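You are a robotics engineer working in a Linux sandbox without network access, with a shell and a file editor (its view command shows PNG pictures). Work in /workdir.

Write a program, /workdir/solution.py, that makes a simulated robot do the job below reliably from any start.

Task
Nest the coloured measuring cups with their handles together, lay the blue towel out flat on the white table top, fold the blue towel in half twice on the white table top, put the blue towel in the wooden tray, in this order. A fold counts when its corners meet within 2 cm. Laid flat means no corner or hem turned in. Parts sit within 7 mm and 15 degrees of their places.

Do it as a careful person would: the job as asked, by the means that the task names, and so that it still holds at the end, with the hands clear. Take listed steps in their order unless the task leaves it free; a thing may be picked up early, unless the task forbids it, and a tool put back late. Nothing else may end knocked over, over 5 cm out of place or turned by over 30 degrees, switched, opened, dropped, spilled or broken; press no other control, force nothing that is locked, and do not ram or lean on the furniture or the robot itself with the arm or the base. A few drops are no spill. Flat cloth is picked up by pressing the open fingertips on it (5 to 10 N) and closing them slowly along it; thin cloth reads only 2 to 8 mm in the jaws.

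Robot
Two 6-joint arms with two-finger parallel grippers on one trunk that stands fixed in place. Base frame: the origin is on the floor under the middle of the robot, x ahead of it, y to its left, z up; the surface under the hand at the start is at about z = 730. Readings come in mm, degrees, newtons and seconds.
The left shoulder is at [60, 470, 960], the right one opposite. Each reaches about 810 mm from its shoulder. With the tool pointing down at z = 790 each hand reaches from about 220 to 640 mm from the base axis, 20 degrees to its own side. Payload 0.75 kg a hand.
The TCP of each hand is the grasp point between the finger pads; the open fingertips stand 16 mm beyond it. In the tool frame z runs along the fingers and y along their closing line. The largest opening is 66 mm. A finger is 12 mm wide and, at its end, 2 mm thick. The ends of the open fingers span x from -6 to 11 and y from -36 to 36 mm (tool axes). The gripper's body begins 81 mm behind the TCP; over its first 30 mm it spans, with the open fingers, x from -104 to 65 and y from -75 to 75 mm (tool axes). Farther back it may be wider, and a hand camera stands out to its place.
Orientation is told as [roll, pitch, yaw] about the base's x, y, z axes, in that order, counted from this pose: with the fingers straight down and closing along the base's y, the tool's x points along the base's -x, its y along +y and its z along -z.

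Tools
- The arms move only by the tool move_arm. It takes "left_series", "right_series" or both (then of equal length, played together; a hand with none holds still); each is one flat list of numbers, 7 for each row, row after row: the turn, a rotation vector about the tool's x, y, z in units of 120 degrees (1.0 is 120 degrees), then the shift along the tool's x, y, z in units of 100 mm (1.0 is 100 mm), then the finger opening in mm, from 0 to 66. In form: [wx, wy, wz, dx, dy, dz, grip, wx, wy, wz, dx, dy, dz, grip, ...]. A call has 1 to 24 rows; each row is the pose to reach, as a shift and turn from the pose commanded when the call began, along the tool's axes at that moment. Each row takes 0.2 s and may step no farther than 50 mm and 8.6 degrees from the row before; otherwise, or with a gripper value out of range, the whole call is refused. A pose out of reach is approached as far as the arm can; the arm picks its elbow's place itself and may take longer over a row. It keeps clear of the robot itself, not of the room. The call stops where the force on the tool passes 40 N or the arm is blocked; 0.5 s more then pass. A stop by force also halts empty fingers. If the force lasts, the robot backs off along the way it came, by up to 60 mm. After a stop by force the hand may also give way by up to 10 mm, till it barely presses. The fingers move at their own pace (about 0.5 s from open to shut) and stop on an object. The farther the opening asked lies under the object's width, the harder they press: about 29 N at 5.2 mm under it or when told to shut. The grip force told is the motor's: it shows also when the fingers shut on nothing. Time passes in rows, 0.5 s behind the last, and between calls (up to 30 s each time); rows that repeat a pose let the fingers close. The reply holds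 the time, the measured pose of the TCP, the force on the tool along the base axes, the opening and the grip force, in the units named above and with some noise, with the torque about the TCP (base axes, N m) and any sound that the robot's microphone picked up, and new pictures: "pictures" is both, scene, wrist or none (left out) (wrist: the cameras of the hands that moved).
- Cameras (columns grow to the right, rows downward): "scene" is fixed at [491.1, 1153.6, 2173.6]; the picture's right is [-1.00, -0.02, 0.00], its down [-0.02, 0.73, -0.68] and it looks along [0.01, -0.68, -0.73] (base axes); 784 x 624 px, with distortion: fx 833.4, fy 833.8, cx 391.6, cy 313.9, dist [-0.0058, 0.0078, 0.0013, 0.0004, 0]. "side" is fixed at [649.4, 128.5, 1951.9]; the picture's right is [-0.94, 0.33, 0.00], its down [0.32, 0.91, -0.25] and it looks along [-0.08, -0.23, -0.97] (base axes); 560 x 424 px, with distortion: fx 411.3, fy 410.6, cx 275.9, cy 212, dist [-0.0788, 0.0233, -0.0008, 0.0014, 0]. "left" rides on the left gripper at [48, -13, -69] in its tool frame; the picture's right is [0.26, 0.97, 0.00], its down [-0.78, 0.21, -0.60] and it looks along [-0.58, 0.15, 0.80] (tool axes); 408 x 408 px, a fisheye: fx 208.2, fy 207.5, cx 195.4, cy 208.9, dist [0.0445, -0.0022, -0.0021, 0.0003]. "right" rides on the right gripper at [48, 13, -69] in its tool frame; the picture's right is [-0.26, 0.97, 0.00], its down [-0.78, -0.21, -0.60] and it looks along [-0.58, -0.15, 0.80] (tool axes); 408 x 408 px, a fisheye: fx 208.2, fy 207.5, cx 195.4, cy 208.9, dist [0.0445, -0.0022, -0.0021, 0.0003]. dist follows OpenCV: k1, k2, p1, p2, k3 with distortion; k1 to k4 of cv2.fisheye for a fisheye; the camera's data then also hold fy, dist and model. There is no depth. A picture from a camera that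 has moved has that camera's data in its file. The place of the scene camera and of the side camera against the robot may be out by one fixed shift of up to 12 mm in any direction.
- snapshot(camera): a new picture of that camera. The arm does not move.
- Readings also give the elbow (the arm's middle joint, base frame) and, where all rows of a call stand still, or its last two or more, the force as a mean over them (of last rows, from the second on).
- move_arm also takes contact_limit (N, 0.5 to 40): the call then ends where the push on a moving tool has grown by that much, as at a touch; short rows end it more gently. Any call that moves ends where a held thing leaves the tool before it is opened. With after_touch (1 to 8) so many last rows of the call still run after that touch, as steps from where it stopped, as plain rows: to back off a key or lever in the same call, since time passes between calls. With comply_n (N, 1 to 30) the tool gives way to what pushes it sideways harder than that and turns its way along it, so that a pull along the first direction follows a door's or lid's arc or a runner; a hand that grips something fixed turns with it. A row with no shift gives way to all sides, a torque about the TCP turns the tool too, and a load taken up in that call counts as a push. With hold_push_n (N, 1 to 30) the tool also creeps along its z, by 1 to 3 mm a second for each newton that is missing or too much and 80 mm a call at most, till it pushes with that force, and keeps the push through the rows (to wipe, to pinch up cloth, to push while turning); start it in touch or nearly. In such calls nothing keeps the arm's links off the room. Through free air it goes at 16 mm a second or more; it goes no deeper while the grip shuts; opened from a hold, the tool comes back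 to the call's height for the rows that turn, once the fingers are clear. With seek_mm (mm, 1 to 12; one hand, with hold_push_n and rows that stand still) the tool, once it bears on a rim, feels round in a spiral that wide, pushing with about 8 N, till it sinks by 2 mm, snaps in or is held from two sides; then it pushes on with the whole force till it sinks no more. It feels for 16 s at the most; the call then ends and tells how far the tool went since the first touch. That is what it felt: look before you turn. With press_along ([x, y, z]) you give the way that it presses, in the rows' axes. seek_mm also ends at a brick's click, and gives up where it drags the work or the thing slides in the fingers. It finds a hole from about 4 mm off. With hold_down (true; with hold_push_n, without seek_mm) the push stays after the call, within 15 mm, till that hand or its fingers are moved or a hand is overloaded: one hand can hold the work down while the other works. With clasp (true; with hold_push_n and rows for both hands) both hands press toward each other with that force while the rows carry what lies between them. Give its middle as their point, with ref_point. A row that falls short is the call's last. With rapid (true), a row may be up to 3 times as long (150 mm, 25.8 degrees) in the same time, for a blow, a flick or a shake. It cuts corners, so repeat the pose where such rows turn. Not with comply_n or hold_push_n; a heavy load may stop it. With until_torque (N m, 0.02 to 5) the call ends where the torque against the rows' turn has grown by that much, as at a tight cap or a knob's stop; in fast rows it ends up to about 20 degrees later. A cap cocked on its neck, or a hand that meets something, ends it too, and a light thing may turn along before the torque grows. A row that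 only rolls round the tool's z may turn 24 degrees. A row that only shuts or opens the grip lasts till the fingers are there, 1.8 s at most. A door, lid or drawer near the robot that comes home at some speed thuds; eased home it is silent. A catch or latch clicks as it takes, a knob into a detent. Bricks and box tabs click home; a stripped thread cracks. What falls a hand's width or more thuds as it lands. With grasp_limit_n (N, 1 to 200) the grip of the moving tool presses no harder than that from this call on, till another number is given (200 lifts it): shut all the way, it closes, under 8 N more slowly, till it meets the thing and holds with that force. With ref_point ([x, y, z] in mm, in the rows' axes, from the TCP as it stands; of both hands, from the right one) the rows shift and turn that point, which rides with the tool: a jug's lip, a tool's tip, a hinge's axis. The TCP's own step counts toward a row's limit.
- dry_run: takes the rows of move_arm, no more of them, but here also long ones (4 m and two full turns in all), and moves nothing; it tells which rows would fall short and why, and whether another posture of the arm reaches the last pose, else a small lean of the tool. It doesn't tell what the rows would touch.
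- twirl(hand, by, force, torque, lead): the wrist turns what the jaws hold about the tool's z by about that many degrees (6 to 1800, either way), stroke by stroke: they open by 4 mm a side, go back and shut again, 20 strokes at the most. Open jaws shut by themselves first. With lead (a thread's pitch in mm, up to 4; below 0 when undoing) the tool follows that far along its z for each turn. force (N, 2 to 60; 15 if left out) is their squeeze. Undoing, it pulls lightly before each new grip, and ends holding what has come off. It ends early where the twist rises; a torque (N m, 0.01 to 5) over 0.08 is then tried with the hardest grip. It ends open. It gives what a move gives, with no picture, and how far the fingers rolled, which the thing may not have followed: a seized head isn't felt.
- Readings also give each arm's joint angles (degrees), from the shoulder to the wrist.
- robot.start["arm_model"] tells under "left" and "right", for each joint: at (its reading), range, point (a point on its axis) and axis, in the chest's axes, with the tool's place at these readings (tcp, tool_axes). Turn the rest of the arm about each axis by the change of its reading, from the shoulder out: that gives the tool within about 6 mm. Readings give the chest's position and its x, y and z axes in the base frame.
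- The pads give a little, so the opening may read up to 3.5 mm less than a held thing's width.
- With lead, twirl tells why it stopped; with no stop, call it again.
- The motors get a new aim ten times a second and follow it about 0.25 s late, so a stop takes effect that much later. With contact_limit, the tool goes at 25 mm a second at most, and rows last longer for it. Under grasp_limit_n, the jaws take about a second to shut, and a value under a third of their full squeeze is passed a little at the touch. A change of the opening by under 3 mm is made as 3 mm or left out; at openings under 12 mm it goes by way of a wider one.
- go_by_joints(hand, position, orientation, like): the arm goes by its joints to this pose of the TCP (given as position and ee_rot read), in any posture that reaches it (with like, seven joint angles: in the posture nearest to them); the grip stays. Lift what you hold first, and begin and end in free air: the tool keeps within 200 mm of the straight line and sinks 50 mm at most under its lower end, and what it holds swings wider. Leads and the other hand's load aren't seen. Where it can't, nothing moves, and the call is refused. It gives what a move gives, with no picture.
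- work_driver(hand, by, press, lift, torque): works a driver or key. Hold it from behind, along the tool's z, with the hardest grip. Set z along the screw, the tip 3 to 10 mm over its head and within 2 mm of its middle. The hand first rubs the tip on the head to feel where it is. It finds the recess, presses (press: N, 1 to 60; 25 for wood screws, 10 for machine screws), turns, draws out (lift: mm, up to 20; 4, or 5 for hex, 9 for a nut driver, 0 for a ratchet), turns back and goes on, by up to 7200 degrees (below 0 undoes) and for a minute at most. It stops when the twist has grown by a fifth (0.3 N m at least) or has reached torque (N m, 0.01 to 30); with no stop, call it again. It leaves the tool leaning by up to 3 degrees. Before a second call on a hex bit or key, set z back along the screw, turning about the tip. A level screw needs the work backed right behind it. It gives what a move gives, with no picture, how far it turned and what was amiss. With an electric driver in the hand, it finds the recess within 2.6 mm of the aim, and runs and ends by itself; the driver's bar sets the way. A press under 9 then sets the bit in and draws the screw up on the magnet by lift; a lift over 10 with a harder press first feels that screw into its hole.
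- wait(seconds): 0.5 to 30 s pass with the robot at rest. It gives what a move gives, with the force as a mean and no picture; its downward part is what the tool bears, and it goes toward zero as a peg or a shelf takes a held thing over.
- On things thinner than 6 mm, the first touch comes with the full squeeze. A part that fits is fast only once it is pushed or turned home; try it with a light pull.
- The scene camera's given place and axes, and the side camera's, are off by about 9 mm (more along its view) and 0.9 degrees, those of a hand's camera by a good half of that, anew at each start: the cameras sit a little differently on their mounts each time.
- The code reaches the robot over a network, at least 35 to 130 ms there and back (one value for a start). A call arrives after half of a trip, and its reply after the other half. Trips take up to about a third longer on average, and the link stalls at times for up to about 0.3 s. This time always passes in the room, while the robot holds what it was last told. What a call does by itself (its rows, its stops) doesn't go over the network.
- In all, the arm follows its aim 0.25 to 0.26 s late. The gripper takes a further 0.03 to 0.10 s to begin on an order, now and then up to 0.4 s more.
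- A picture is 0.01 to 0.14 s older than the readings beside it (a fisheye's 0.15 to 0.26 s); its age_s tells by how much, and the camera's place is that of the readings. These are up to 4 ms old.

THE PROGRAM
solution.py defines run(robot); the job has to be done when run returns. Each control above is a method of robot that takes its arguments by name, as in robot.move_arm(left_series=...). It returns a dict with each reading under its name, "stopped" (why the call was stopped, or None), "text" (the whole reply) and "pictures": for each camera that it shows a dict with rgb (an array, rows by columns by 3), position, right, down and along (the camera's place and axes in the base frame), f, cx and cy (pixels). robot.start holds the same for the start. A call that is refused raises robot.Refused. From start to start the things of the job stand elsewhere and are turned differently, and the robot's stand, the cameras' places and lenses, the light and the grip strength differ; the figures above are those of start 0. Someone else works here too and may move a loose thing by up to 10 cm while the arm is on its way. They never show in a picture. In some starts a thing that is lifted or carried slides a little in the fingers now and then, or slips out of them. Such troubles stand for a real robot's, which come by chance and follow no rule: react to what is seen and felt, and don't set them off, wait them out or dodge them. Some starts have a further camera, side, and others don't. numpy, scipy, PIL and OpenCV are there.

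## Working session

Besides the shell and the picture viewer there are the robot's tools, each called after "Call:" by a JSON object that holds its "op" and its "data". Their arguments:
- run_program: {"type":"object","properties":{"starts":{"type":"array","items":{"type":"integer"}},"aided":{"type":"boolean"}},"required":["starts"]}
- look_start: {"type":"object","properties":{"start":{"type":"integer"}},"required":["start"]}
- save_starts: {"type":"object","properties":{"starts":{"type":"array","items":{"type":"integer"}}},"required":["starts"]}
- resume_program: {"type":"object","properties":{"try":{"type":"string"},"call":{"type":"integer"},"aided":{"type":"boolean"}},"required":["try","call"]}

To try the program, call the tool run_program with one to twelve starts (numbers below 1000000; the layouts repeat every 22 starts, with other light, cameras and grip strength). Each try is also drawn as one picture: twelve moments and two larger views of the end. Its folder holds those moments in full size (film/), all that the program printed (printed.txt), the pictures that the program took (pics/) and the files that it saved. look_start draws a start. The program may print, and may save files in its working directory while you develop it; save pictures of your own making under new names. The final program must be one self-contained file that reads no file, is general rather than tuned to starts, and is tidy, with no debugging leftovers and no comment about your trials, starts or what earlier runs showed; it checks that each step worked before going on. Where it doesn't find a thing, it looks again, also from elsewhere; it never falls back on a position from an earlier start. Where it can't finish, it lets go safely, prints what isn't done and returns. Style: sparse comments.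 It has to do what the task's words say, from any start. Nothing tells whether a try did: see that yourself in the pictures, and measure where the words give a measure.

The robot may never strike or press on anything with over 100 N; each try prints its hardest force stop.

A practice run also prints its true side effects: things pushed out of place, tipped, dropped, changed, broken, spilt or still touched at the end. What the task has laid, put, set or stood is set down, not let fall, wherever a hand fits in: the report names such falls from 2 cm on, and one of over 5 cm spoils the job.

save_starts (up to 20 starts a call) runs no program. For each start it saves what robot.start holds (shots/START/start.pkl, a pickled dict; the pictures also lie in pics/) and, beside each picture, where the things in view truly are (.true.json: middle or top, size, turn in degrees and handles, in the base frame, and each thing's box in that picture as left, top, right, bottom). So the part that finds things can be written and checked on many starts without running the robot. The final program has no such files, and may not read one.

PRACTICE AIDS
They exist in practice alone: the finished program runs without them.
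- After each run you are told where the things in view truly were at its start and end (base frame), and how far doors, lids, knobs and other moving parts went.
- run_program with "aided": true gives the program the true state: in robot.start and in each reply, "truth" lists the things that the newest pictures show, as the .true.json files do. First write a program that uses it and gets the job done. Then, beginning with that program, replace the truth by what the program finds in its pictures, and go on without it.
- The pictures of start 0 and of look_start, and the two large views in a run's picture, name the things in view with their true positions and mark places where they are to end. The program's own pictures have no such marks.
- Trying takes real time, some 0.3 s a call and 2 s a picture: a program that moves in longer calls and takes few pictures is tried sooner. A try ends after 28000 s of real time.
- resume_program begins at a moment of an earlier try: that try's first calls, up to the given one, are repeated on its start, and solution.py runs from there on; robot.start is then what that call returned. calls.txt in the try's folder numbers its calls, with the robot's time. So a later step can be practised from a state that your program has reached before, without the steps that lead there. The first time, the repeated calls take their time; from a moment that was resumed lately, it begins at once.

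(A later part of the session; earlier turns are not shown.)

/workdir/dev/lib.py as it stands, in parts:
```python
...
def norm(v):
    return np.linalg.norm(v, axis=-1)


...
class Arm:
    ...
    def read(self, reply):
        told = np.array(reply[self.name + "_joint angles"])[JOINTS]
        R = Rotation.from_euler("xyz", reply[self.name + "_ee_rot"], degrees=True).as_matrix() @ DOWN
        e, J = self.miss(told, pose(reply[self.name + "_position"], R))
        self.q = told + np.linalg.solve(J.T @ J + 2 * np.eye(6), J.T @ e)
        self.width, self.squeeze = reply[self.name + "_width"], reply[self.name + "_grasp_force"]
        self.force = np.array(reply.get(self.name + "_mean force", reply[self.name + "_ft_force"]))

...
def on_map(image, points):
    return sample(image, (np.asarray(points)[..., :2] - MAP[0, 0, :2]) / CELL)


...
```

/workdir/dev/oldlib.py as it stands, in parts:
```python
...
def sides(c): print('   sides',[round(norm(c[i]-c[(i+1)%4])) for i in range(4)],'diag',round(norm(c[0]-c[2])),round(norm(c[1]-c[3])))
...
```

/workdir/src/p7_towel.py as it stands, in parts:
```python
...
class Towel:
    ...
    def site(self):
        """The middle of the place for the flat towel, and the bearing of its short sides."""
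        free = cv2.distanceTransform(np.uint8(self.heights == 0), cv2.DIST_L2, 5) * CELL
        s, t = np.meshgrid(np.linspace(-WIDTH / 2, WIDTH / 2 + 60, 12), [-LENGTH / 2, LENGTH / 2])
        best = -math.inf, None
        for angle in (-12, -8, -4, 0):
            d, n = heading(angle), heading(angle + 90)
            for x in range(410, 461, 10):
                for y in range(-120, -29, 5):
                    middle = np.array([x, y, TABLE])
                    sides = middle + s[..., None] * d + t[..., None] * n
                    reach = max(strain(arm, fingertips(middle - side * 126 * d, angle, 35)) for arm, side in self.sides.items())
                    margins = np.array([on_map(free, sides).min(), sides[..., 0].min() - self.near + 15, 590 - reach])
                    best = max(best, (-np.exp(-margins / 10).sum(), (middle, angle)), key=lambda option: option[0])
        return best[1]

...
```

```bash
cd /workdir && cat src/p3_sight.py
```

```text
# ---------------------------------------------------------------- seeing the cups

# name, radius, height, hue range, least saturation; largest first
CUP_KINDS = [("red", 59.85, 46.6, -12, 9, 0.40), ("orange", 44.9, 45.9, 10, 31, 0.62),
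             ("yellow", 41.2, 45.4, 35, 60, 0.40), ("green", 35.1, 44.6, 95, 160, 0.25),
             ("teal", 30.5, 44.0, 165, 201, 0.30), ("pink", 26.05, 42.9, 305, 347, 0.22),
             ("purple", 19.45, 42.4, 235, 290, 0.28)]
HANDLE = 50.0
WALL = 2.0
CELL = 2.0
GRID = np.stack(np.meshgrid(np.arange(100, 920, CELL), np.arange(-420, 440, CELL), [TABLE]), -1)[:, :, 0]


def peak(scores, near=None, within=None):
    if near is not None:
        scores = np.where(norm((GRID - near)[..., :2]) < within, scores, -1)
    best = np.unravel_index(scores.argmax(), scores.shape)
    return GRID[best], float(scores[best])


def balance(view):
    """Adds the picture's colours relative to the white table top."""
    height, width = view.rgb.shape[:2]
    uv = np.stack(np.meshgrid(np.arange(4, width, 4), np.arange(4, height, 4)), -1).reshape(-1, 2)
    x, y, _ = view.on_plane(uv, TABLE).T
    colours = view.rgb[uv[:, 1], uv[:, 0]].astype(float)
    bright = colours.max(1)
    pale = (colours.min(1) > 0.55 * bright) & (bright < 250) & (colours[:, 2] < 1.15 * colours[:, 0])
    on_table = pale & (x > 270) & (x < 800) & (y > -400) & (y < 240)
    pick = on_table if on_table.sum() > 60 else pale
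    pick &= bright > 0.6 * np.percentile(bright[pick], 80)
    view.white = np.median(colours[pick], 0).astype(np.float32)
    view.image = cv2.GaussianBlur(view.rgb.astype(np.float32), (0, 0), 0.6) / view.white
    view.hue, view.saturation, view.value = cv2.split(cv2.cvtColor(view.image, cv2.COLOR_RGB2HSV))
    view.dark = (view.value < 0.36) & (view.saturation * view.value < 0.09)
    return view


class Cup:
    """One measuring cup; its frame sits in the middle of its foot, with x along the handle."""

    def __init__(self, name, radius, height, hue_from, hue_to, saturation):
        self.name, self.radius, self.height = name, radius, height
        self.colour = hue_from, hue_to, saturation
        self.pose = None
        self.nested = self.shifted = False
        self.foot = TABLE

    def mask(self, view, vivid=False):
        """Pixels of the cup's colour; vivid leaves out what could be wood or floor tiles."""
        low, high, saturation = self.colour
        mask = ((view.hue - low) % 360 < high - low) & (view.saturation > min(saturation, 0.33)) & ~view.dark
        if vivid and saturation > 0.5:
            mask &= (view.saturation > saturation) & (view.value > 0.5)
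        return np.float32(mask)

    def scores(self, view):
        """For each place on GRID, how well the cup's colour fills a disc of its size at rim and foot level."""
        mask = np.float32(binary_fill_holes(self.mask(view, vivid=True)))
        hull = sample(mask, view.project(GRID + UP * (self.foot - TABLE + self.height)))
        if not self.nested:
            hull *= sample(mask, view.project(GRID))
        span = CELL * np.arange(-(self.radius + 12) // CELL, (self.radius + 12) // CELL + 2)
        r = np.hypot(*np.meshgrid(span, span))
        disc, ring = r < self.radius - 1, (r > self.radius + 3) & (r < self.radius + 12)
        return cv2.filter2D(hull, -1, np.float32(disc / disc.sum() - ring / ring.sum()), borderType=cv2.BORDER_CONSTANT)

    def handle_yaw(self, view, place):
        """The bearing of the handle, and how clearly it shows."""
        yaws = np.arange(0, 360, 2)
        along = np.array([heading(a) for a in yaws])[:, None, None]
        across = np.cross(UP, along)
        reach = np.arange(self.radius + 8, self.radius + HANDLE - 3, 3)[None, :, None, None]
        mask = self.mask(view)

        def cover(offsets):
            points = place + UP * self.height + along * reach + across * np.array(offsets)[:, None]
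            return sample(mask, view.project(points.reshape(len(yaws), -1, 3))).mean(1)

        score = cover([-6, -3, 0, 3, 6]) - cover([-18, -14, 14, 18])
        score = (score + np.roll(score, 1) + np.roll(score, -1)) / 3
        return float(yaws[score.argmax()]), float(score.max())

    def outline(self, eye):
        """Points of the silhouette as seen from eye, their tangents and their outward directions."""
        radius, height = self.radius, self.height
        radial = np.array([heading(a) for a in np.arange(3, 360, 6)])
        near = radial @ eye > radius
        if self.nested:
            radial, near = radial[~near], near[~near]
        points = [np.where(near[:, None], radial * (radius - 0.3) + UP * 0.3, radial * radius + UP * height)]
        tangents = [np.cross(UP, radial)]
        outward = [radial + np.where(near[:, None], -UP, UP) * 0.7]
        if not self.nested and norm(eye[:2]) > radius + 3:
            for side in (-1, 1):
                r = heading(bearing(eye) + side * math.degrees(math.acos(radius / norm(eye[:2]))))
                points.append(r * radius + UP * np.linspace(5, height - 5, 7)[:, None])
                tangents.append(np.tile(UP, (7, 1)))
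                outward.append(np.tile(r, (7, 1)))
        x = np.linspace(4, HANDLE - 9, 8)
        half = 7.1 + 3.9 * x / HANDLE
        rim = np.vstack([np.c_[x, half], np.c_[x, -half], np.c_[[HANDLE] * 3, [-3, 0, 3]]])
        rim = np.c_[rim + [radius, 0], np.full(len(rim), height)]
        out = np.array([[0, 1, 0]] * 8 + [[0, -1, 0]] * 8 + [[1, 0, 0]] * 3, float)
        rim[:, 2] -= 2.5 * (((eye - rim) * out).sum(1) > 0)
        return np.vstack(points + [rim]), np.vstack(tangents + [np.cross(UP, out)]), np.vstack(outward + [out])

    def edges(self, view, seen, reach):
        """Silhouette points, with the pixels and normals of the colour edges found within reach of them.

        seen is the cup's pose in the camera's frame.
        """
        points, tangents, outward = self.outline(inv(seen)[:3, 3])
        uv = view.pixels(carry(seen, points))
        along = view.pixels(carry(seen, points + tangents / 2)) - uv
        normals = unit(along[:, ::-1] * [1, -1])
        normals *= np.sign((normals * (view.pixels(carry(seen, points + outward / 2)) - uv)).sum(1))[:, None]
        offsets = np.arange(-reach - 3, reach + 3.01, 0.5)
        cut = sample(self.mask(view), uv[:, None] + normals[:, None] * offsets[:, None])
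        steps = np.lib.stride_tricks.sliding_window_view(cut, 13, 1) @ (np.r_[np.ones(6), 0, -np.ones(6)] / 6)
        best = (steps - 0.3 * np.abs(offsets[6:-6]) / reach).argmax(1)
        found, offset = steps[np.arange(len(uv)), best] > 0.55, offsets[6:-6][best]
        for _ in range(2):
            line = uv[:, None] + normals[:, None] * (offset[:, None] + np.arange(-3, 3.01, 0.25))[..., None]
            colours = sample(view.image, line)
            colours -= 0.75 * colours.mean(2, keepdims=True)
            inside, outside = colours[:, :3].mean(1, keepdims=True), colours[:, -3:].mean(1, keepdims=True)
            share = ((colours - outside) * (inside - outside)).sum(2) / (((inside - outside) ** 2).sum(2) + 1e-9)
            offset = offset + (share.clip(0, 1).mean(1) - 0.5) * 6.25
        found &= sample(np.float32(~view.dark), line[:, -4:]).min(1) > 0.5
        return points[found], (uv + normals * offset[:, None])[found], normals[found]

    def fit(self, view, guess, spread, reaches=(10, 5, 2.5, 2.5)):
        """Refines a pose; spread is the doubt about its six freedoms. Also tells how many edge points agree."""
        base, x = inv(view.pose) @ guess, np.zeros(6)
        for reach in reaches:
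            edges = self.edges(view, base @ nudge(x), reach)
            if len(edges[0]) < 12:
                return guess, 0
            x = robust_fit(lambda x: misfit(view, base @ nudge(x), edges) + view.arm.blur, x, spread, max(0.5, reach / 4))
        return guess @ nudge(x), int((np.abs(misfit(view, base @ nudge(x), edges)) < 1.2).sum())

    def footprint(self, T=None):
        """Points that cover the cup as seen from above, with the radius around each."""
        along = np.r_[0, self.radius + np.array([12, 26, 40])]
        return carry(self.pose if T is None else T, np.c_[along, 0 * along, 0 * along]), np.array([self.radius, 11, 12, 12])

    def track(self, view, guess):
        """Takes on the pose that fits near the guess, if there is one."""
        guess = standing(*guess[:2, 3], yaw_of(guess), self.foot)
        T, agree = self.fit(view, guess, [20, 20, 1, 0.15, 0.15, 5])
        if agree >= (20 if self.nested else 35):
            self.pose = T
        return self.pose is T

    def locate(self, view, within=140):
        """Updates the cup's pose from a picture; tells whether it was there to be seen."""
        known = self.pose
        place, score = peak(self.scores(view), None if known is None else known[:3, 3], within)
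        if score > 0.45:
            yaw, clear = self.handle_yaw(view, at(place, self.foot))
            if clear > 0.45 and self.track(view, standing(*place[:2], yaw)):
                return True
        return known is not None and self.track(view, known)


def misfit(view, seen, edges):
    points, pixels, normals = edges
    return ((view.pixels(carry(seen, points)) - pixels) * normals).sum(1)


def robust_fit(residuals, x, spread, noise, rounds=4, mean=0.0):
    """Gauss-Newton fit that discounts outliers, with a Gaussian prior of the given spread about mean."""
    prior = 1 / np.asarray(spread, float) ** 2
    for _ in range(rounds):
        r = residuals(x)
        J = np.stack([(residuals(x + 0.01 * step) - r) / 0.01 for step in np.eye(len(x))], 1)
        weights = 1 / (noise**2 + r**2)
        x = x - np.linalg.solve(J.T @ (J * weights[:, None]) + np.diag(prior), J.T @ (weights * r) + prior * (x - mean))
    return x


def standing(x, y, yaw, foot=TABLE):
    return pose((x, y, foot), turn(UP * yaw))


def yaw_of(T):
    return bearing(T[:3, 0])


def blue_of(view):
    return (view.hue > 200) & (view.hue < 235) & (view.saturation > 0.25) & ~view.dark


def bare_table(views):
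    """The cells of GRID that most views show as bare white top."""
    bare = seen = 0
    for view in views:
        uv = view.project(GRID)
        cloth = cv2.dilate(sample(np.uint8(blue_of(view)), uv), np.ones((13, 13)))
        bare = bare + sample(np.float32((view.saturation < 0.2) & ~view.dark), uv) * (cloth == 0)
        seen = seen + sample(np.float32(~view.dark), uv)
    return cv2.medianBlur(np.uint8(bare > 0.45 * seen + 0.3), 5)


def on_grid(image, points):
    cells = (np.asarray(points).reshape(1, -1, 3)[..., :2] - GRID[0, 0, :2]) / CELL
    return np.concatenate([sample(image, part)[0] for part in np.array_split(cells, 1 + cells.shape[1] // 30000, 1)])


# ---------------------------------------------------------------- calibration

ERROR_SPREAD = np.array([1.2, 0.5, 0.6, 3.5, 3.5, 3.5, 0.6, 0.6, 0.6, 0.4, 0.4, 0.4, 5, 5, 4, 0.4, 0.4, 0.01])
TIP_CORNERS = np.array([[8.5, -33.4, 13.8], [8.5, 33.4, 13.8]])


def seat_camera(arm, views):
    """Places the hand's camera by the open fingertips, which stay put while the background changes."""
    grey = np.percentile([view.image.max(2) for view in views], 80, axis=0).astype(np.float32)
    offsets = np.stack(np.meshgrid(np.arange(-36, 36, 0.25), np.arange(-36, 36, 0.25)), -1)

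    def expected(x):
        return views[0].pixels(carry(inv(arm.mount), TIP_CORNERS) - x)

    corners = []
    for uv, other in zip(expected(0), expected(0)[::-1]):
        patch = sample(grey, uv + offsets)
        finger = np.uint8(patch < np.mean(np.percentile(patch, [4, 60])))
        _, labels, stats, _ = cv2.connectedComponentsWithStats(finger)
        points = offsets[labels == 1 + stats[1:, cv2.CC_STAT_AREA].argmax()]
        outward = points @ unit([0.35 * np.sign(other[0] - uv[0]), -1])
        corners.append(uv + points[outward > outward.max() - 0.3].mean(0))
    x = robust_fit(lambda x: (expected(x) - corners).ravel(), np.zeros(3), [99] * 3, 5)
    if np.abs(expected(x) - corners).max() < 3 and norm(x) < 25:
        arm.mount = arm.mount @ pose(x)


def calibrate(rig, cups, views):
    """Finds the cups, and with them the errors of both arms. Returns the typical misfit in pixels."""
    own = [rig.arms.index(view.arm) for view in views]
    n = 2 * len(ERROR_SPREAD)

    def cameras(x):
        return [view.arm.camera(view.q, x[:n].reshape(2, -1)[k]) for view, k in zip(views, own)]

    def adopt(x):
        for arm, errors in zip(rig.arms, x[:n].reshape(2, -1)):
            arm.errors = errors.copy()
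        for view, camera in zip(views, cameras(x)):
            view.pose = camera

    # First from the cups' colour blobs.
    x = np.concatenate([arm.errors for arm in rig.arms])
    adopt(x)
    for noise, scatter in ((8.0, 70), (3.0, 25)):
        known, places, spots = [], [], []
        for cup in cups:
            maps = [cup.scores(view) for view in views]
            votes = sum(cv2.dilate((m - 0.4).clip(0), np.ones((scatter // 2,) * 2)) for m in maps)
            middle = peak(cv2.blur(votes, (9, 9)))[0]
            peaks = [peak(m, middle, 1.3 * scatter) for m in maps]
            found = [(k, place + UP * cup.height / 2) for k, (place, score) in enumerate(peaks) if score > 0.55]
            if len(found) >= 2:
                spots += [(k, len(known), views[k].project(place)) for k, place in found]
                places.append(np.median([place for _, place in found], 0))
                known.append(cup)
        if len(known) < 4:
            raise Trouble("too few cups in view to calibrate the arms")

        def blobs(x):
            eyes = [inv(camera) for camera in cameras(x)]
            middles = np.c_[x[n:].reshape(-1, 2), np.array(places)[:, 2]]
            return np.concatenate([views[k].pixels(carry(eyes[k], middles[i])) - uv for k, i, uv in spots])

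        x = np.r_[x[:n], np.array(places)[:, :2].ravel()]
        spread = np.r_[ERROR_SPREAD, ERROR_SPREAD, np.full(2 * len(known), 1e5)]
        x = robust_fit(blobs, robust_fit(blobs, x, spread, 2 * noise), spread, noise / 2)
        adopt(x)

    # Then from their outlines, allowing for each camera's blur and a little play in each view.
    places = x[n:].reshape(-1, 2)
    yaws = [max((cup.handle_yaw(view, at(xy, TABLE)) for view in views), key=lambda found: found[1])[0]
            for cup, xy in zip(known, places)]
    m = n + 3 * len(known)
    x = np.r_[x[:n], np.c_[places, yaws].ravel(), np.zeros(2 + 6 * len(views))]
    play = np.tile([0.5, 0.5, 0.5, 0.12, 0.12, 0.12], len(views))
    spread = np.r_[ERROR_SPREAD, ERROR_SPREAD, np.full(m - n, 1e5), 1, 1, play]

    def sights(x):
        poses = [standing(*place) for place in x[n:m].reshape(-1, 3)]
        eyes = [inv(camera @ nudge(play)) for camera, play in zip(cameras(x), x[m + 2:].reshape(-1, 6))]
        return [(view, cup, eye @ T, x[m + k]) for view, eye, k in zip(views, eyes, own) for cup, T in zip(known, poses)]

    for reach in (7, 3.5, 2.5):
        edges = [cup.edges(view, seen, reach) for view, cup, seen, _ in sights(x)]

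        def outlines(x):
            return np.concatenate([misfit(view, seen, found) + blur for (view, _, seen, blur), found in zip(sights(x), edges)])

        x = robust_fit(outlines, x, spread / 2, reach / 3, rounds=2)
    adopt(x)
    for arm, blur in zip(rig.arms, x[m:]):
        arm.blur = blur
    for cup, place in zip(known, x[n:m].reshape(-1, 3)):
        cup.pose = standing(*place)
    return float(np.median(np.abs(outlines(x))))
```

```bash
cd /workdir && cat src/p4_cups.py dev/devlib.py dev/full.py build.py tmp/dry2.py
```

```text
# ---------------------------------------------------------------- nesting the cups

PARK = {"left": ((300, 330, 1000), -30), "right": ((300, -330, 1000), 30)}
SURVEY = {"left": [((270, 290, 900), -35, 8), ((400, 260, 930), -60, 0), ((520, 240, 930), -140, -8),
                   ((420, 130, 960), 0, -12), ((460, 80, 905), 70, 0), ((340, 40, 920), 15, 18)],
          "right": [((270, -250, 930), 55, 15), ((450, -100, 925), 125, 0), ((470, 20, 935), 60, 25),
                    ((380, -40, 960), 50, -5), ((280, 10, 905), 0, 0), ((370, -10, 905), 150, 10)]}
BITE = 10.0
PAD = 2.5
AJAR = 22.0
FLOOR = 4.0
DROP = 10.0


def reach_for(arm, target):
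    return arm.solve(target, arm.seed(target))


def go(rig, arm, target):
    q = arm.solve(target)
    if q is None or np.abs(q - arm.goal).max() > 60:
        q = reach_for(arm, target)
    if q is None:
        raise Trouble(f"the {arm.name} hand cannot reach {target[:3, 3].round()}")
    rig.travel({arm: q})


def park(rig, *arms):
    rig.travel({arm: reach_for(arm, hand_pose(*PARK[arm.name])) for arm in arms})


def strain(arm, T):
    """Distance from the shoulder to the wrist."""
    return norm(T[..., :3, 3] - 200 * T[..., :3, 2] - arm.shoulder)


class Pinch:
    """A way to hold a cup by its wall: where on the rim, with the cup on which side, and how much the hand leans."""

    def __init__(self, cup, azimuth, side, lean):
        self.lean = lean
        self.handle_hidden = abs(side * (azimuth - 180) + 70)
        wall = heading(azimuth) * (cup.radius - WALL / 2) + UP * (cup.height - BITE)
        self.hand = hand_pose(wall, azimuth + 90 * side, lean) @ pose((-PAD, 0, -TIP))
        self.outer_finger = heading(azimuth) * (cup.radius + 10)
        back, inward = -heading(azimuth + 90 * side), -heading(azimuth)
        self.peek = back * 5 + inward * cup.radius / 2 + UP * 100
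        self.aside = back * 15 + inward * (cup.radius + 42) + UP * 80

    def over(self, T):
        return T @ shifted(self.hand, self.peek)

    def beside(self, T):
        return T @ shifted(self.hand, self.aside)


class Nesting:
    def __init__(self, rig):
        self.rig = rig
        self.cups = [Cup(*kind) for kind in CUP_KINDS]
        self.bare = self.site = self.moving = self.astray = None
        self.settled = False
        self.pinches = {}
        for cup in self.cups:
            pinches = [Pinch(cup, azimuth, side, lean) for azimuth in range(60, 301, 15) for side in (-1, 1)
                       for lean in (0, 12, -12, 22, 30, 37, 43)]
            still = np.eye(4)
            self.pinches[cup] = pinches, np.array([[p.over(still), p.hand, p.beside(still), p.hand] for p in pinches])

    def survey(self):
        rig, views = self.rig, []
        for arm in rig.arms:
            rig.jump(arm, reach_for(arm, hand_pose(*PARK[arm.name])))
        for arm in rig.arms[::-1]:
            for place in SURVEY[arm.name]:
                go(rig, arm, hand_pose(*place))
                views += rig.look(arm)
            park(rig, arm)
            seat_camera(arm, views[-len(SURVEY[arm.name]):])
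        calibrate(rig, self.cups, views)
        self.bare = bare_table(views)
        for cup in self.cups:
            if cup.pose is not None:
                self.stamp(self.bare, cup, 1, 14)

    @staticmethod
    def stamp(image, cup, value, margin=0):
        for point, radius in zip(*cup.footprint()):
            cell = ((point - GRID[0, 0])[:2] / CELL).round().astype(int)
            cv2.circle(image, tuple(cell.tolist()), round((radius + margin) / CELL), value, -1)

    def room_around(self, points, without):
        """Distance of the points from all cups but the given ones, and from the place kept for the nest."""
        taken = [cup.footprint() for cup in self.cups if cup not in without and cup.pose is not None]
        if self.site is not None and self.cups[0] not in without:
            taken.append(self.cups[0].footprint(self.site))
        centres, radii = map(np.concatenate, zip(*taken))
        return (norm((np.asarray(points)[..., None, :] - centres)[..., :2]) - radii).min(-1)

    def plan(self, arm, cup, source, target, nesting):
        """The easiest pinch with which the arm can take the cup from source to target, and its cost."""
        pinches, stations = self.pinches[cup]
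        stations = np.concatenate([source @ stations[:, :2], target @ stations[:, 2:]], 1)
        strains = strain(arm, stations).max(1)
        fingers = np.array([pinch.outer_finger for pinch in pinches])
        room = self.room_around(carry(source, fingers), [cup])
        if not nesting:
            room = np.minimum(room, self.room_around(carry(target, fingers), [cup]))
        costs = np.array([(abs(pinch.lean) + 0.07 * pinch.handle_hidden) * (1 if nesting else 0.3) for pinch in pinches])
        costs += 0.2 * (strains - 555).clip(0) + (25 - room).clip(0) + 0.002 * strains
        for k in [k for k in costs.argsort() if strains[k] < 587 and room[k] > 10][:25]:
            qs = [reach_for(arm, T) for T in stations[k]]
            if all(q is not None and arm.room(q) > 2 and q[4] > 12 for q in qs):
                return costs[k], arm, pinches[k]
        return math.inf, arm, None

    def best_plan(self, cup, source, target, nesting):
        return min((self.plan(arm, cup, source, target, nesting) for arm in self.rig.arms), key=lambda plan: plan[0])

    def seat(self, cup):
        """Where the cup belongs in the next larger one."""
        outer = self.cups[self.cups.index(cup) - 1]
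        twist = wrap(yaw_of(self.cups[0].pose) - yaw_of(outer.pose))
        return outer.pose @ pose(UP * FLOOR, turn(UP * twist))

    def way_station(self, cup, goal, nesting):
        """A free place for the cup from which it is easy to take on to goal, and the cost of going by it."""
        free = cv2.distanceTransform(self.bare, cv2.DIST_L2, 5) * CELL
        spots = GRID[::7, ::7][free[::7, ::7] > cup.radius + 10]
        spots = spots[self.room_around(spots, [cup]) > cup.radius + 12]
        reaches = np.array([norm((spots - arm.shoulder)[:, :2]) for arm in self.rig.arms])
        far = norm((cup.pose[:3, 3] - self.rig.left.shoulder)[:2]) > 700
        order = reaches[0].clip(500) + far * reaches[1].clip(620) + 0.05 * norm(spots - cup.pose[:3, 3])
        best = math.inf, None
        for count, spot in enumerate(spots[order.argsort()[:60]]):
            for yaw in range(0, 360, 45):
                T = standing(*spot[:2], yaw)
                points, radii = cup.footprint(T)
                if (self.room_around(points, [cup]) - radii).min() > 12 and on_grid(free, points).min() > 6:
                    cost = self.best_plan(cup, cup.pose, T, False)[0]
                    if cost < best[0]:
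                        cost += self.best_plan(cup, T, goal, nesting)[0]
                        best = (cost, T) if cost < best[0] else best
            if best[0] < 12 + count:
                break
        return best

    def in_the_way(self, site):
        """The cups that stand where the largest one would."""
        points, radii = self.cups[0].footprint(site)
        return [cup for cup in self.cups[1:] if (norm((points[:, None] - cup.footprint()[0])[..., :2])
                                                 - radii[:, None] - cup.footprint()[1]).min() < 12]

    def choose_site(self):
        """A place for the nest by the table's left edge, out of the towel's way."""
        red, left = self.cups[0], self.rig.left
        free = cv2.distanceTransform(self.bare, cv2.DIST_L2, 5) * CELL
        spots = GRID[::5, ::5][free[::5, ::5] > red.radius + 12]
        spots = spots[norm((spots - left.shoulder)[:, :2]) < 550]
        sites = [standing(*spot[:2], yaw) for spot in spots[spots[:, 1] > spots[:, 1].max() - 40]
                 for yaw in range(0, 181, 30)]
        sites.sort(key=lambda site: 20 * len(self.in_the_way(site)) - site[1, 3] - 0.3 * site[0, 3])
        for site in sites[:150]:
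            parked = [(cup, cup.pose) for cup in self.in_the_way(site)]
            for cup, _ in parked:
                cup.pose = None
            cost = self.plan(left, red, red.pose, site, False)[0]
            for cup, T in parked:
                cup.pose = T
            if cost < math.inf:
                return site
        return None

    def stack(self):
        return [cup for cup in self.cups if cup.nested or cup is self.cups[0]]

    def see_nest(self, view):
        """Updates the poses of the nested cups; tells whether the innermost was seen."""
        *outer, top = self.stack()
        before = top.pose
        if not top.locate(view):
            return False
        moved = gap(before, top.pose)[0] > 10
        for cup in outer:
            cup.pose = top.pose @ inv(before) @ cup.pose if moved else cup.pose
            cup.track(view, cup.pose)
        return True

    def search(self, seen, name):
        """Looks from the survey's places in turn until seen accepts a picture."""
        rig = self.rig
        for arm in rig.arms:
            arm.grip = OPEN
            park(rig, *rig.arms)
            for place in SURVEY[arm.name]:
                go(rig, arm, hand_pose(*place))
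                if seen(rig.look(arm)[0]):
                    return
        raise Trouble(f"the {name} is not to be seen")

    def pick(self, arm, cup, pinch):
        """Takes the cup by its wall and lifts it."""
        rig = self.rig
        arm.grip = AJAR
        grasp = cup.pose @ pinch.hand
        rig.move(arm, shifted(grasp, UP * 45), shifted(grasp, UP * 25))
        self.moving = arm, cup, grasp
        rig.lower(arm, grasp, [14, -0.5], step=7)
        if (arm.tool() - grasp)[2, 3] > 5:
            raise Trouble(f"the fingers did not get round the {cup.name} cup's wall")
        rig.fingers([arm], 0, 7)
        if not arm.holds() or arm.width > 6:
            raise Trouble(f"missed the {cup.name} cup")
        rig.move(arm, shifted(grasp, UP * 15), shifted(grasp, UP * 75), step=20)

    def in_hand(self, arm, cup, view, held):
        """The cup's pose in the tool's frame."""
        T, agree = cup.fit(view, arm.tool() @ held, [2, 2, 2, 2, 2, 4], (16, 8, 4, 2.5, 2.5))
        d = inv(arm.tool()) @ T  # DEBUG
        print('  held', agree, d[:3, 3] - held[:3, 3], turn_of(d[:3, :3] @ held[:3, :3].T), arm.width)  # DEBUG
        if agree < 12 or not arm.holds():
            raise Trouble(f"the {cup.name} cup is not in the hand")
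        return inv(arm.tool()) @ T

    def set_down(self, arm, cup, pinch, target):
        rig = self.rig
        go(rig, arm, pinch.beside(target))
        hand = target @ inv(self.in_hand(arm, cup, rig.look(arm)[0], inv(pinch.hand)))
        rig.move(arm, shifted(hand, UP * 70), shifted(hand, UP * 20), step=20)
        rig.lower(arm, hand, [8, 0.5])
        cup.pose, cup.shifted = target, True

    def insert(self, arm, cup, pinch):
        """Lowers the held cup into the innermost one and moves both onto the axis of the largest."""
        rig, red, outer = self.rig, self.cups[0], self.stack()[-1]
        go(rig, arm, pinch.beside(self.seat(cup)))
        view = rig.look(arm)[0]
        held = self.in_hand(arm, cup, view, inv(pinch.hand))
        before = outer.pose
        if not self.see_nest(view):
            self.astray = outer
            raise Trouble("the nest is not in its place")
        print('  outer', outer.pose[:3, 3] - before[:3, 3], outer.pose[:3, 3] - red.pose[:3, 3], round(yaw_of(outer.pose)))  # DEBUG
        target = self.seat(cup)
        hand, rim = target @ inv(held), outer.height - FLOOR
        rig.move(arm, shifted(hand, UP * (rim + 30)), shifted(hand, UP * (rim + 18)), step=20)
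        rig.lower(arm, hand, [rim + 8, rim + 5, rim + 2, rim - 10])
        print('  in', arm.tool()[:3, 3] - hand[:3, 3] - UP * (rim - 10), arm.force)  # DEBUG
        if (arm.tool() - hand)[2, 3] > rim - 5:
            raise Trouble(f"the {cup.name} cup caught on the rim")
        aside = at((red.pose - target)[:2, 3].clip(-7, 7), 0)
        rig.move(arm, shifted(arm.wanted(), UP * (DROP + 16 - rim)), shifted(arm.wanted(), UP * (DROP + 10 - rim) + aside), step=6)
        print('  down', arm.tool()[:3, 3] - hand[:3, 3] - UP * DROP - aside, arm.force)  # DEBUG
        cup.pose, cup.nested, cup.foot = shifted(target, aside), True, outer.foot + FLOOR

    def release(self, arm):
        rig = self.rig
        self.moving = None
        rig.fingers([arm], 14)
        rig.move(arm, shifted(arm.wanted(), UP * 25), step=10)
        arm.grip = OPEN

    def transfer(self, cup, target=None):
        """Takes the cup to target, or into the nest. Tells whether it did; it does not if the cup has moved."""
        rig = self.rig
        _, arm, pinch = self.best_plan(cup, cup.pose, self.seat(cup) if target is None else target, target is None)
        if pinch is None:
            raise Trouble(f"there is no way to take the {cup.name} cup")
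        other = rig.left if arm is rig.right else rig.right
        if gap(other.wanted(), hand_pose(*PARK[other.name]))[0] > 5:
            park(rig, other)
        arm.grip = OPEN
        go(rig, arm, pinch.over(cup.pose))
        before = cup.pose
        if not cup.locate(rig.look(arm)[0]):
            self.astray = cup
            raise Trouble(f"the {cup.name} cup is not in its place")
        print(cup.name, arm.name, pinch.lean, cup.pose[:3, 3] - before[:3, 3], 'nest' if target is None else target[:2, 3])  # DEBUG
        if max(gap(before, cup.pose)) > 10:
            return False
        self.pick(arm, cup, pinch)
        if target is None:
            self.insert(arm, cup, pinch)
        else:
            self.set_down(arm, cup, pinch, target)
        self.release(arm)
        rig.move(arm, pinch.over(cup.pose))
        view = rig.look(arm)[0]
        before = cup.pose  # DEBUG
        if not (self.see_nest(view) if cup.nested else cup.locate(view)):
            self.astray = cup
            raise Trouble(f"the {cup.name} cup is not where it was put")
        print('  placed', cup.pose[:3, 3] - before[:3, 3], round(wrap(yaw_of(cup.pose) - yaw_of(before)), 1), [round(norm((c.pose - self.cups[0].pose)[:2, 3]), 1) for c in self.stack()[1:]])  # DEBUG
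        return True

    def advance(self):
        """Takes the next step."""
        red = self.cups[0]
        lost = self.astray or next((cup for cup in self.cups if cup.pose is None), None)
        if lost:
            self.astray = None
            self.search(self.see_nest if lost in self.stack()[1:] else lambda view: lost.locate(view, 1000), lost.name + " cup")
        elif not self.settled:
            self.site = self.choose_site() if self.site is None else self.site
            blocking = [] if self.site is None else self.in_the_way(self.site)
            if blocking:
                self.transfer(blocking[0], self.way_station(blocking[0], self.site, True)[1])
            elif self.site is None or self.transfer(red, self.site):
                self.settled, self.site = True, None
        else:
            cup = self.cups[len(self.stack())]
            direct = self.best_plan(cup, cup.pose, self.seat(cup), True)[0]
            limit = 60 if cup.shifted else 18
            cost, station = self.way_station(cup, self.seat(cup), True) if direct > limit else (math.inf, None)
            self.transfer(cup, station if cost < direct + 3 else None)

    def let_go(self):
        """Puts back a cup that is still in the hand, and lifts the hands clear."""
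        rig = self.rig
        if self.moving:
            arm, cup, grasp = self.moving
            if arm.holds() and gap(arm.wanted(), grasp)[0] > 12:
                rig.move(arm, shifted(arm.wanted(), UP * max(0, (grasp - arm.wanted())[2, 3] + 95)), step=20)
                go(rig, arm, shifted(grasp, UP * 95))
                rig.move(arm, shifted(grasp, UP * 20), step=20)
                rig.lower(arm, grasp, [8, 1])
            self.release(arm)
        for arm in rig.arms:
            if arm.wanted()[2, 3] < TABLE + 130:
                rig.move(arm, shifted(arm.wanted(), UP * 60))

    def nest(self):
        for _ in range(40):
            if len(self.stack()) == len(self.cups) and not self.astray:
                return
            try:
                self.advance()
            except Trouble as trouble:
                print(trouble)
                self.let_go()
        raise Trouble("the cups are not nested")

import pickle, time, copy
np.set_printoptions(precision=1, suppress=True, linewidth=200)
class Rec:
    def __init__(s, robot):
        s.rig=None; s.base=0; s.robot=robot; s.start=robot.start; s.Refused=robot.Refused; s.log=[('start',{},robot.start)]; s.last=robot.start; s.t=robot.start.get('t',0)
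    def __getattr__(s,name):
        f=getattr(s.robot,name)
        def g(**kw):
            t0=time.time(); r=f(**kw); r['wall']=time.time()-t0; r['arms']=copy.deepcopy([a.__dict__ for a in s.rig.arms]) if s.rig else None; s.log.append((name,kw,r)); s.last=r; s.t=r.get('t',s.t); r.get('stopped') and print('STOP',r['stopped'][:60]); return r
        return g
    def save(s): print('wall',round(sum(r.get('wall',0) for _,_,r in s.log[1:])),'pics',round(sum(r.get('wall',0) for n,_,r in s.log[1:] if n=='snapshot')),'sim',round(s.t-s.start['t'])); pickle.dump(s.log,open('log.pkl','wb'))
def towel_truth(rec,cam='side'):
    r=rec.snapshot(camera=cam)
    for o in r.get('truth',[]) if isinstance(r.get('truth'),list) else r.get('truth',{}).get('things',[]):
        if 'towel' in o['name']: return o
def things(r):
    t=r.get('truth',[]); return t['things'] if isinstance(t,dict) else t
def true_cups(truth):
    out={}
    D=[120,90,82,70,61,52,39]
    for o in truth:
        if 'measure' in o['name']:
            i=int(np.argmin([abs(o['size'][1]-d) for d in D])); a=math.radians(o['yaw'])
            out[i]=np.array([o['centre'][0]-25*math.cos(a),o['centre'][1]-25*math.sin(a),o['yaw'],*o['foot_top_z'],o['tilt']])
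    return out
def keep(obj,name='state.pkl'):
    rig=obj.rig; rb=rig.robot; rig.robot=None
    d=dict(arms=[a.__dict__ for a in rig.arms],cups=[{k:v for k,v in c.__dict__.items() if k not in('pinches','stations')} for c in obj.cups],bare=obj.bare)
    pickle.dump(d,open(name,'wb')); rig.robot=rb
def restore(rec,path):
    d=pickle.load(open(path,'rb'))
    rig=Rig.__new__(Rig); rig.robot=rec; rig.stopped=None; rig.arms=[]
    for a in d['arms']:
        arm=Arm.__new__(Arm); arm.__dict__.update(a); rig.arms.append(arm)
    rig.left,rig.right=rig.arms; rec.rig=rig
    return rig,d
def gauge(run):
    d=pickle.load(open(f'/workdir/runs/{run}/survey.pkl','rb')); s=int(run.split('start')[1])%22
    import json,glob
    tr={}
    for f in glob.glob(f'/workdir/shots/{s}/pics/*.true.json'):
        t=json.load(open(f)); tr.update(true_cups(t['things'] if isinstance(t,dict) else t))
    ks=[k for k in tr if d['cups'][k]['pose'] is not None]
    A=np.array([tr[k][:2] for k in ks]); B=np.array([d['cups'][k]['pose'][:2,3] for k in ks])
    a,b=A-A.mean(0),B-B.mean(0); th=math.atan2((a[:,0]*b[:,1]-a[:,1]*b[:,0]).sum(),(a*b).sum())
    G=pose((0,0,0),turn(UP*math.degrees(th))); G[:2,3]=B.mean(0)-G[:2,:2]@A.mean(0)
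    return G
def tw(rec,G,label='',cam='side'):
    o=towel_truth(rec,cam)
    if o is None: print(label,'towel not in view'); return None
    c=carry(G,o['own_corners']); print(label,'call',len(rec.log)-1+rec.base,c.round().astype(int).tolist(),'open',o['lies_open'],'top',o['top_z'],{k:v for k,v in o.items() if k not in('name','centre','corners','top_z','own_corners','lies_open','box')} or ''); return c
def resume(rec,run,call):
    """call: number in calls.txt of that run"""
    log=pickle.load(open(f'/workdir/runs/{run}/log.pkl','rb'))
    total=int(open(f'/workdir/runs/{run}/calls.txt').read().strip().split('\n')[-1].split()[0]); i=call-(total-(len(log)-1)); assert i>0
    rig=Rig.__new__(Rig); rig.robot=rec; rig.stopped=None; rig.arms=[]
    for a in log[i][2]['arms']:
        arm=Arm.__new__(Arm); arm.__dict__.update(a); rig.arms.append(arm)
    rig.left,rig.right=rig.arms; rec.rig=rig; rec.base=call
    if 'left_width' in log[i][2]: rig.note(log[i][2])
    return rig
def report(rig): print('   ',*[f'{a.name} {tip_of(a.tool())} err {a.tool()[:3,3]-a.wanted()[:3,3]} w {a.width} g {a.squeeze} f {a.force};' for a in rig.arms])
def shots(rig,*names):
    rig.note(rig.robot.wait(seconds=0.5))
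    for n in names: rig.robot.snapshot(camera=n)
def meets(c): print('   meet 0-3',(c[0]-c[3]).round(),'1-2',(c[1]-c[2]).round(),'0-1',(c[0]-c[1]).round(),'3-2',(c[3]-c[2]).round())
def spread4(c): return round(max(norm(a-b) for a in c for b in c))
def truth_of(rec):
    for n,k,r in rec.log[::-1]:
        for o in things(r):
            if 'towel' in o['name']:
                c=np.array(o['own_corners']); d=lambda i,j:round(norm(c[i]-c[j]))
                return f"open {o['lies_open']} top {o['top_z']} sides {d(0,1),d(1,2),d(2,3),d(3,0)} diag {d(0,2),d(1,3)} {c.astype(int).tolist()}"
        if n=='snapshot': break
    return ''

def run(robot):
    rec=Rec(robot)
    try:
        rig=Rig(rec); rec.rig=rig; N=Nesting(rig); N.survey(); keep(N,'survey.pkl')
        N.nest(); park(rig,*rig.arms); keep(N); print('NESTED',len(rec.log)-1,rec.t)
        Towel(rig,N.cups).finish(); park(rig,*rig.arms); print('DONE',truth_of(rec))
    except Trouble as e: print('FAILED',e)
    finally: rec.save()
import sys,glob
parts=sorted(glob.glob('/workdir/src/p*.py'))
dev=len(sys.argv)>1
if dev: parts=[p for p in parts if 'p9' not in p or '+' in sys.argv]
src=''.join(open(p).read() for p in parts)
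if dev: src+=open('/workdir/dev/devlib.py').read()+open(sys.argv[1]).read()
else: src=''.join(l for l in src.splitlines(True) if '# DEBUG' not in l)
open('/workdir/solution.py','w').write(src.rstrip()+'\n')
open('/workdir/dev/lib.py','w').write(''.join(open(p).read() for p in sorted(glob.glob('/workdir/src/p*.py'))))
exec(open('/workdir/tmp/vw.py').read())
log=load('025_start0'); base=[r for n,k,r in log if 'left_width' in r][-1]
class FR(Rig):
    def __init__(s):
        s.arms=[mkarm(a) for a in copy.deepcopy(log[-1][2]['arms'])]; s.left,s.right=s.arms; s.stopped=None; s.robot=s; s.t=0; s.worst=[]
    def wait(s,seconds): s.t+=seconds
    def note(s,r): pass
    def look(s,*a): s.t+=1; return []
    def send(s,aims,grips=None,landed=False):
        for arm,qs in aims.items():
            Q=np.array([arm.aim]+list(qs)); st=np.abs(np.diff(Q,axis=0)).max()
            for q in qs:
                T=arm.tool(q); w=T[:3,3]-200*T[:3,2]
                if (w[0]<180 and w[2]<1050 and abs(w[1])<380) or q[4]<12 or st>14 or arm.room(q)<1 or (s.tw.heights is not None and s.tw.touches(T)) or (arm is s.right and w[1]<s.tw.tray[1,3]-150): print('     !',s.label,arm.name,'tip',tip_of(T).round(),'wrist',w.round(),'q',q.round(),'step',round(st),'touch',s.tw.touches(T)); break
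            arm.aim=qs[-1]; arm.q=arm.goal.copy()
            if grips and arm in grips: arm.grip=grips[arm][-1]
            arm.width=max(arm.grip,3)
        s.t+=0.7+0.2*len(qs)
class C:
    def __init__(s,p,inw,sq=True): s.tip=s.apex=at(p,TABLE); s.inward=inw; s.square=sq; s.blunt=2; s.angle=90
class FC:
    mask=np.ones(MAP.shape[:2],np.uint8); corners=[]
def rect(m,ang,across,along):
    d,n=heading(ang),heading(ang+90); return np.array([m-across/2*d+along/2*n,m-across/2*d-along/2*n,m+across/2*d-along/2*n,m+across/2*d+along/2*n])
for near,edge,tray in [(255,300,(555,-499,-3)),(205,350,(493,-441,8)),(205,350,(370,-454,5)),(255,250,(458,-545,1)),(205,300,(369,-524,-6)),(205,350,(431,-449,11))]:
    rig=FR(); cups=[Cup(*k) for k in CUP_KINDS]
    for i,c in enumerate(cups): c.foot=TABLE+4*i; c.pose=standing(525+(edge-250)*0.45,edge-72,60,c.foot)
    tw_=Towel(rig,cups); rig.tw=tw_; tw_.near=near; tw_.tray=standing(*tray,736); find_tray=lambda v:standing(*tray,736); rig.label='tray'
    tw_.look_at_tray(); m,ang=tw_.site(); print('==',near,edge,tray,'mid',tw_.middle,'site',m,ang)
    ch=FC(); Chart=lambda v,*a:ch
    def do(label,f):
        rig.label='scan'; tw_.scan(); rig.label=label; t=rig.t
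        try: r=f(); print('  ',label,r,round(rig.t-t))
        except Trouble as e: print('  ',label,'TROUBLE',e)
    ch.corners=[C((400,60),-100)]; do('double',lambda:tw_.double_over(ch)); y=tw_.middle
    do('away1',lambda:tw_.lay(ch,(C((520,y+255),-118,False),C((285,y-96),11)),True))
    do('away2',lambda:tw_.lay(ch,(C((285,y+96),-11),C((520,y-255),118,False)),True))
    b=rect(m,ang,292,430)
    do('away3',lambda:tw_.lay(ch,(C(b[3],ang-135),C(b[2],ang+135)),True))
    do('final',lambda:tw_.lay(ch,(C(b[0],ang-45),C(b[1],ang+45)),False))
    do('fold1',lambda:tw_.fold(b,FOLDS[0]))
    do('fold2',lambda:tw_.fold(rect(CREASE+107*heading(-8),-8,212,292),FOLDS[1]))
    do('stow',lambda:tw_.stow(rect(CREASE+73*heading(-8),-8,146,212)))
```

```bash
cd /workdir && python3 - <<'E'
s=open('src/p7_towel.py').read()
s=s.replace("""            for x in range(410, 461, 10):""","""            for x in range(390, 461, 10):""")
s=s.replace("""                    margins = np.array([on_map(free, sides).min(), sides[..., 0].min() - self.near + 15, 590 - reach])
""","""                    start = norm((middle + 229 * d + 195 * n - self.rig.left.shoulder)[:2])
                    margins = np.array([on_map(free, sides).min(), sides[..., 0].min() - self.near + 15, 590 - reach, 2 * (755 - start)])
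""")
open('src/p7_towel.py','w').write(s)
E
python3 build.py dev/full.py && python3 tmp/dry2.py 2>&1 | grep -v -E "pinched|shut|scooped|trailed" | cut -c1-190
```

```text
== 255 300 (555, -499, -3) mid -106.0 site [440. -80. 730.] -4
   double None 53
   lay away [440. -80. 730.] -4 356 dict_values([-88.19707159665548, 40.80292840334454])
   away1 True 22
   lay away [440. -80. 730.] -4 356 dict_values([-48.802928403344524, -279.8029284033445])
   away2 True 23
   lay away [440. -80. 730.] -4 351 dict_values([-169.0, -229.0])
   away3 True 24
   lay final [440. -80. 730.] -4 351 dict_values([-49.0, 41.0])
   final True 24
   fold [440. -80. 730.] 176 254 dict_values([30, 31])
   fold1 None 26
   fold [441.  -90.9 730. ] 172 174 dict_values([36, 20])
   fold2 None 24
     ! stow right tip [ 476. -550.  747.] wrist [ 411. -609.  943.] q [-23.  31. 113.  48.  31. -14.] step 9 touch True
     ! stow right tip [ 481. -550.  748.] wrist [ 414. -609.  943.] q [-23.  32. 113.  49.  31. -15.] step 13 touch True
     ! stow right tip [ 465. -562.  764.] wrist [ 441. -580.  976.] q [-18.  29. 109.  14.  37.  20.] step 4 touch True
   stow None 35
== 205 350 (493, -441, 8) mid -49.0 site [390. -45. 730.] 0
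   double None 53
   lay away [390. -45. 730.] 0 356 dict_values([-84.19707159665548, 44.80292840334454])
   away1 True 23
   lay away [390. -45. 730.] 0 356 dict_values([-44.802928403344524, -275.8029284033445])
   away2 True 23
   lay away [390. -45. 730.] 0 351 dict_values([-135.0, -225.0])
   away3 True 23
   lay final [390. -45. 730.] 0 351 dict_values([-44.99999999999999, 45.0])
   final True 24
   fold [390. -45. 730.] 180 254 dict_values([20, 28])
   fold1 None 26
   fold [441.  -90.9 730. ] 172 174 dict_values([36, 20])
   fold2 None 24
     ! stow right tip [ 425. -506.  747.] wrist [ 373. -576.  943.] q [-20.  26. 124.  53.  30. -29.] step 9 touch True
     ! stow right tip [ 430. -506.  746.] wrist [ 375. -576.  941.] q [-20.  27. 124.  54.  30. -30.] step 14 touch True
     ! stow right tip [ 416. -521.  760.] wrist [ 397. -543.  972.] q [-14.  23. 121.  16.  32.  11.] step 4 touch True
   stow None 34
== 205 350 (370, -454, 5) mid -54.0 site [390. -55. 730.] 0
   double None 53
   lay away [390. -55. 730.] 0 356 dict_values([-84.19707159665548, 44.80292840334454])
   away1 True 23
   lay away [390. -55. 730.] 0 356 dict_values([-44.802928403344524, -275.8029284033445])
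   away2 True 23
   lay away [390. -55. 730.] 0 351 dict_values([-135.0, -225.0])
   away3 True 23
   lay final [390. -55. 730.] 0 351 dict_values([-44.99999999999999, 45.0])
   final True 24
   fold [390. -55. 730.] 180 254 dict_values([20, 24])
   fold1 None 26
   fold [441.  -90.9 730. ] 172 174 dict_values([36, 20])
   fold2 None 24
     ! stow right tip [ 449. -392.  750.] wrist [ 499. -324.  947.] q [  17.   41.   91.  -10.   67. -117.] step 4 touch True
     ! stow right tip [ 449. -392.  749.] wrist [ 498. -326.  947.] q [  17.   41.   92.  -10.   66. -117.] step 6 touch True
     ! stow right tip [ 462. -377.  765.] wrist [ 471. -357.  978.] q [  14.   32.  102.   -1.   50. -125.] step 3 touch True
   stow None 36
== 255 250 (458, -545, 1) mid -140.0 site [ 430. -105.  730.] -4
   double None 53
   lay away [ 430. -105.  730.] -4 356 dict_values([101.80292840334454, 40.80292840334454])
   away1 True 22
   lay away [ 430. -105.  730.] -4 356 dict_values([-48.802928403344524, -279.8029284033445])
   away2 True 23
   away3 False 0
   lay final [ 430. -105.  730.] -4 351 dict_values([-49.0, 41.0])
     ! final left tip [ 673.   55. 1053.] wrist [ 505.  168. 1123.] q [ 33.  39.  56.   3.  11. -12.] step 8 touch False
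   final True 24
   fold [ 430. -105.  730.] 176 254 dict_values([36, 20])
     ! fold1 left tip [ 303. -100.  822.] wrist [178. -89. 996.] q [ 77.  55.  51. -36.  65.  91.] step 3 touch False
     ! fold1 left tip [ 304. -101.  747.] wrist [180. -89. 922.] q [ 77.  63.  51. -38.  59.  96.] step 1 touch False
     ! fold1 left tip [ 304. -107.  774.] wrist [174. -78. 942.] q [ 78.  58.  58. -42.  54. 102.] step 12 touch False
   fold1 None 26
   fold [441.  -90.9 730. ] 172 174 dict_values([36, 20])
   fold2 None 24
     ! stow right tip [ 382. -601.  747.] wrist [ 322. -664.  943.] q [-38.  26. 125.  50.  33. -36.] step 8 touch True
     ! stow right tip [ 387. -603.  746.] wrist [ 324. -665.  941.] q [-38.  27. 125.  51.  33. -37.] step 12 touch True
     ! stow right tip [ 371. -616.  759.] wrist [ 350. -634.  972.] q [-31.  22. 124.  17.  32.  -0.] step 4 touch True
   stow None 35
== 205 300 (369, -524, -6) mid -115.0 site [420. -85. 730.] -8
   double None 53
   lay away [420. -85. 730.] -8 356 dict_values([-92.19707159665548, 36.80292840334454])
   away1 True 22
   lay away [420. -85. 730.] -8 356 dict_values([-52.802928403344524, -283.8029284033445])
   away2 True 23
   lay away [420. -85. 730.] -8 351 dict_values([-173.0, -232.99999999999997])
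   away3 True 24
   lay final [420. -85. 730.] -8 351 dict_values([-52.99999999999999, 37.000000000000014])
     ! final left tip [ 673.   58. 1053.] wrist [ 505.  170. 1123.] q [ 33.  39.  57.   3.  11. -16.] step 8 touch False
   final True 24
   fold [420. -85. 730.] 172 254 dict_values([20, 22])
   fold1 None 26
   fold [441.  -90.9 730. ] 172 174 dict_values([36, 20])
   fold2 None 24
     ! stow right tip [ 458. -478.  750.] wrist [ 521. -421.  947.] q [   5.   41.   91.  -10.   67. -118.] step 4 touch True
     ! stow right tip [ 459. -479.  749.] wrist [ 519. -422.  947.] q [   5.   41.   92.  -10.   66. -118.] step 6 touch True
     ! stow right tip [ 474. -467.  765.] wrist [ 486. -449.  978.] q [   1.   32.  101.   -2.   50. -126.] step 3 touch True
   stow None 36
== 205 350 (431, -449, 11) mid -45.0 site [390. -50. 730.] 0
   double None 53
   lay away [390. -50. 730.] 0 356 dict_values([-84.19707159665548, 44.80292840334454])
   away1 True 23
   lay away [390. -50. 730.] 0 356 dict_values([-44.802928403344524, -275.8029284033445])
   away2 True 23
   lay away [390. -50. 730.] 0 351 dict_values([-135.0, -225.0])
   away3 True 23
   lay final [390. -50. 730.] 0 351 dict_values([-44.99999999999999, 45.0])
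   final True 24
   fold [390. -50. 730.] 180 254 dict_values([20, 26])
   fold1 None 26
   fold [441.  -90.9 730. ] 172 174 dict_values([36, 20])
   fold2 None 24
     ! stow right tip [ 366. -517.  747.] wrist [ 318. -590.  943.] q [-26.  22. 134.  57.  30. -43.] step 10 touch True
     ! stow right tip [ 371. -518.  744.] wrist [ 320. -590.  940.] q [-26.  23. 134.  58.  29. -44.] step 13 touch True
     ! stow right tip [ 357. -533.  757.] wrist [ 340. -556.  969.] q [-19.  18. 133.  19.  27.  -0.] step 5 touch True
   stow None 34
```

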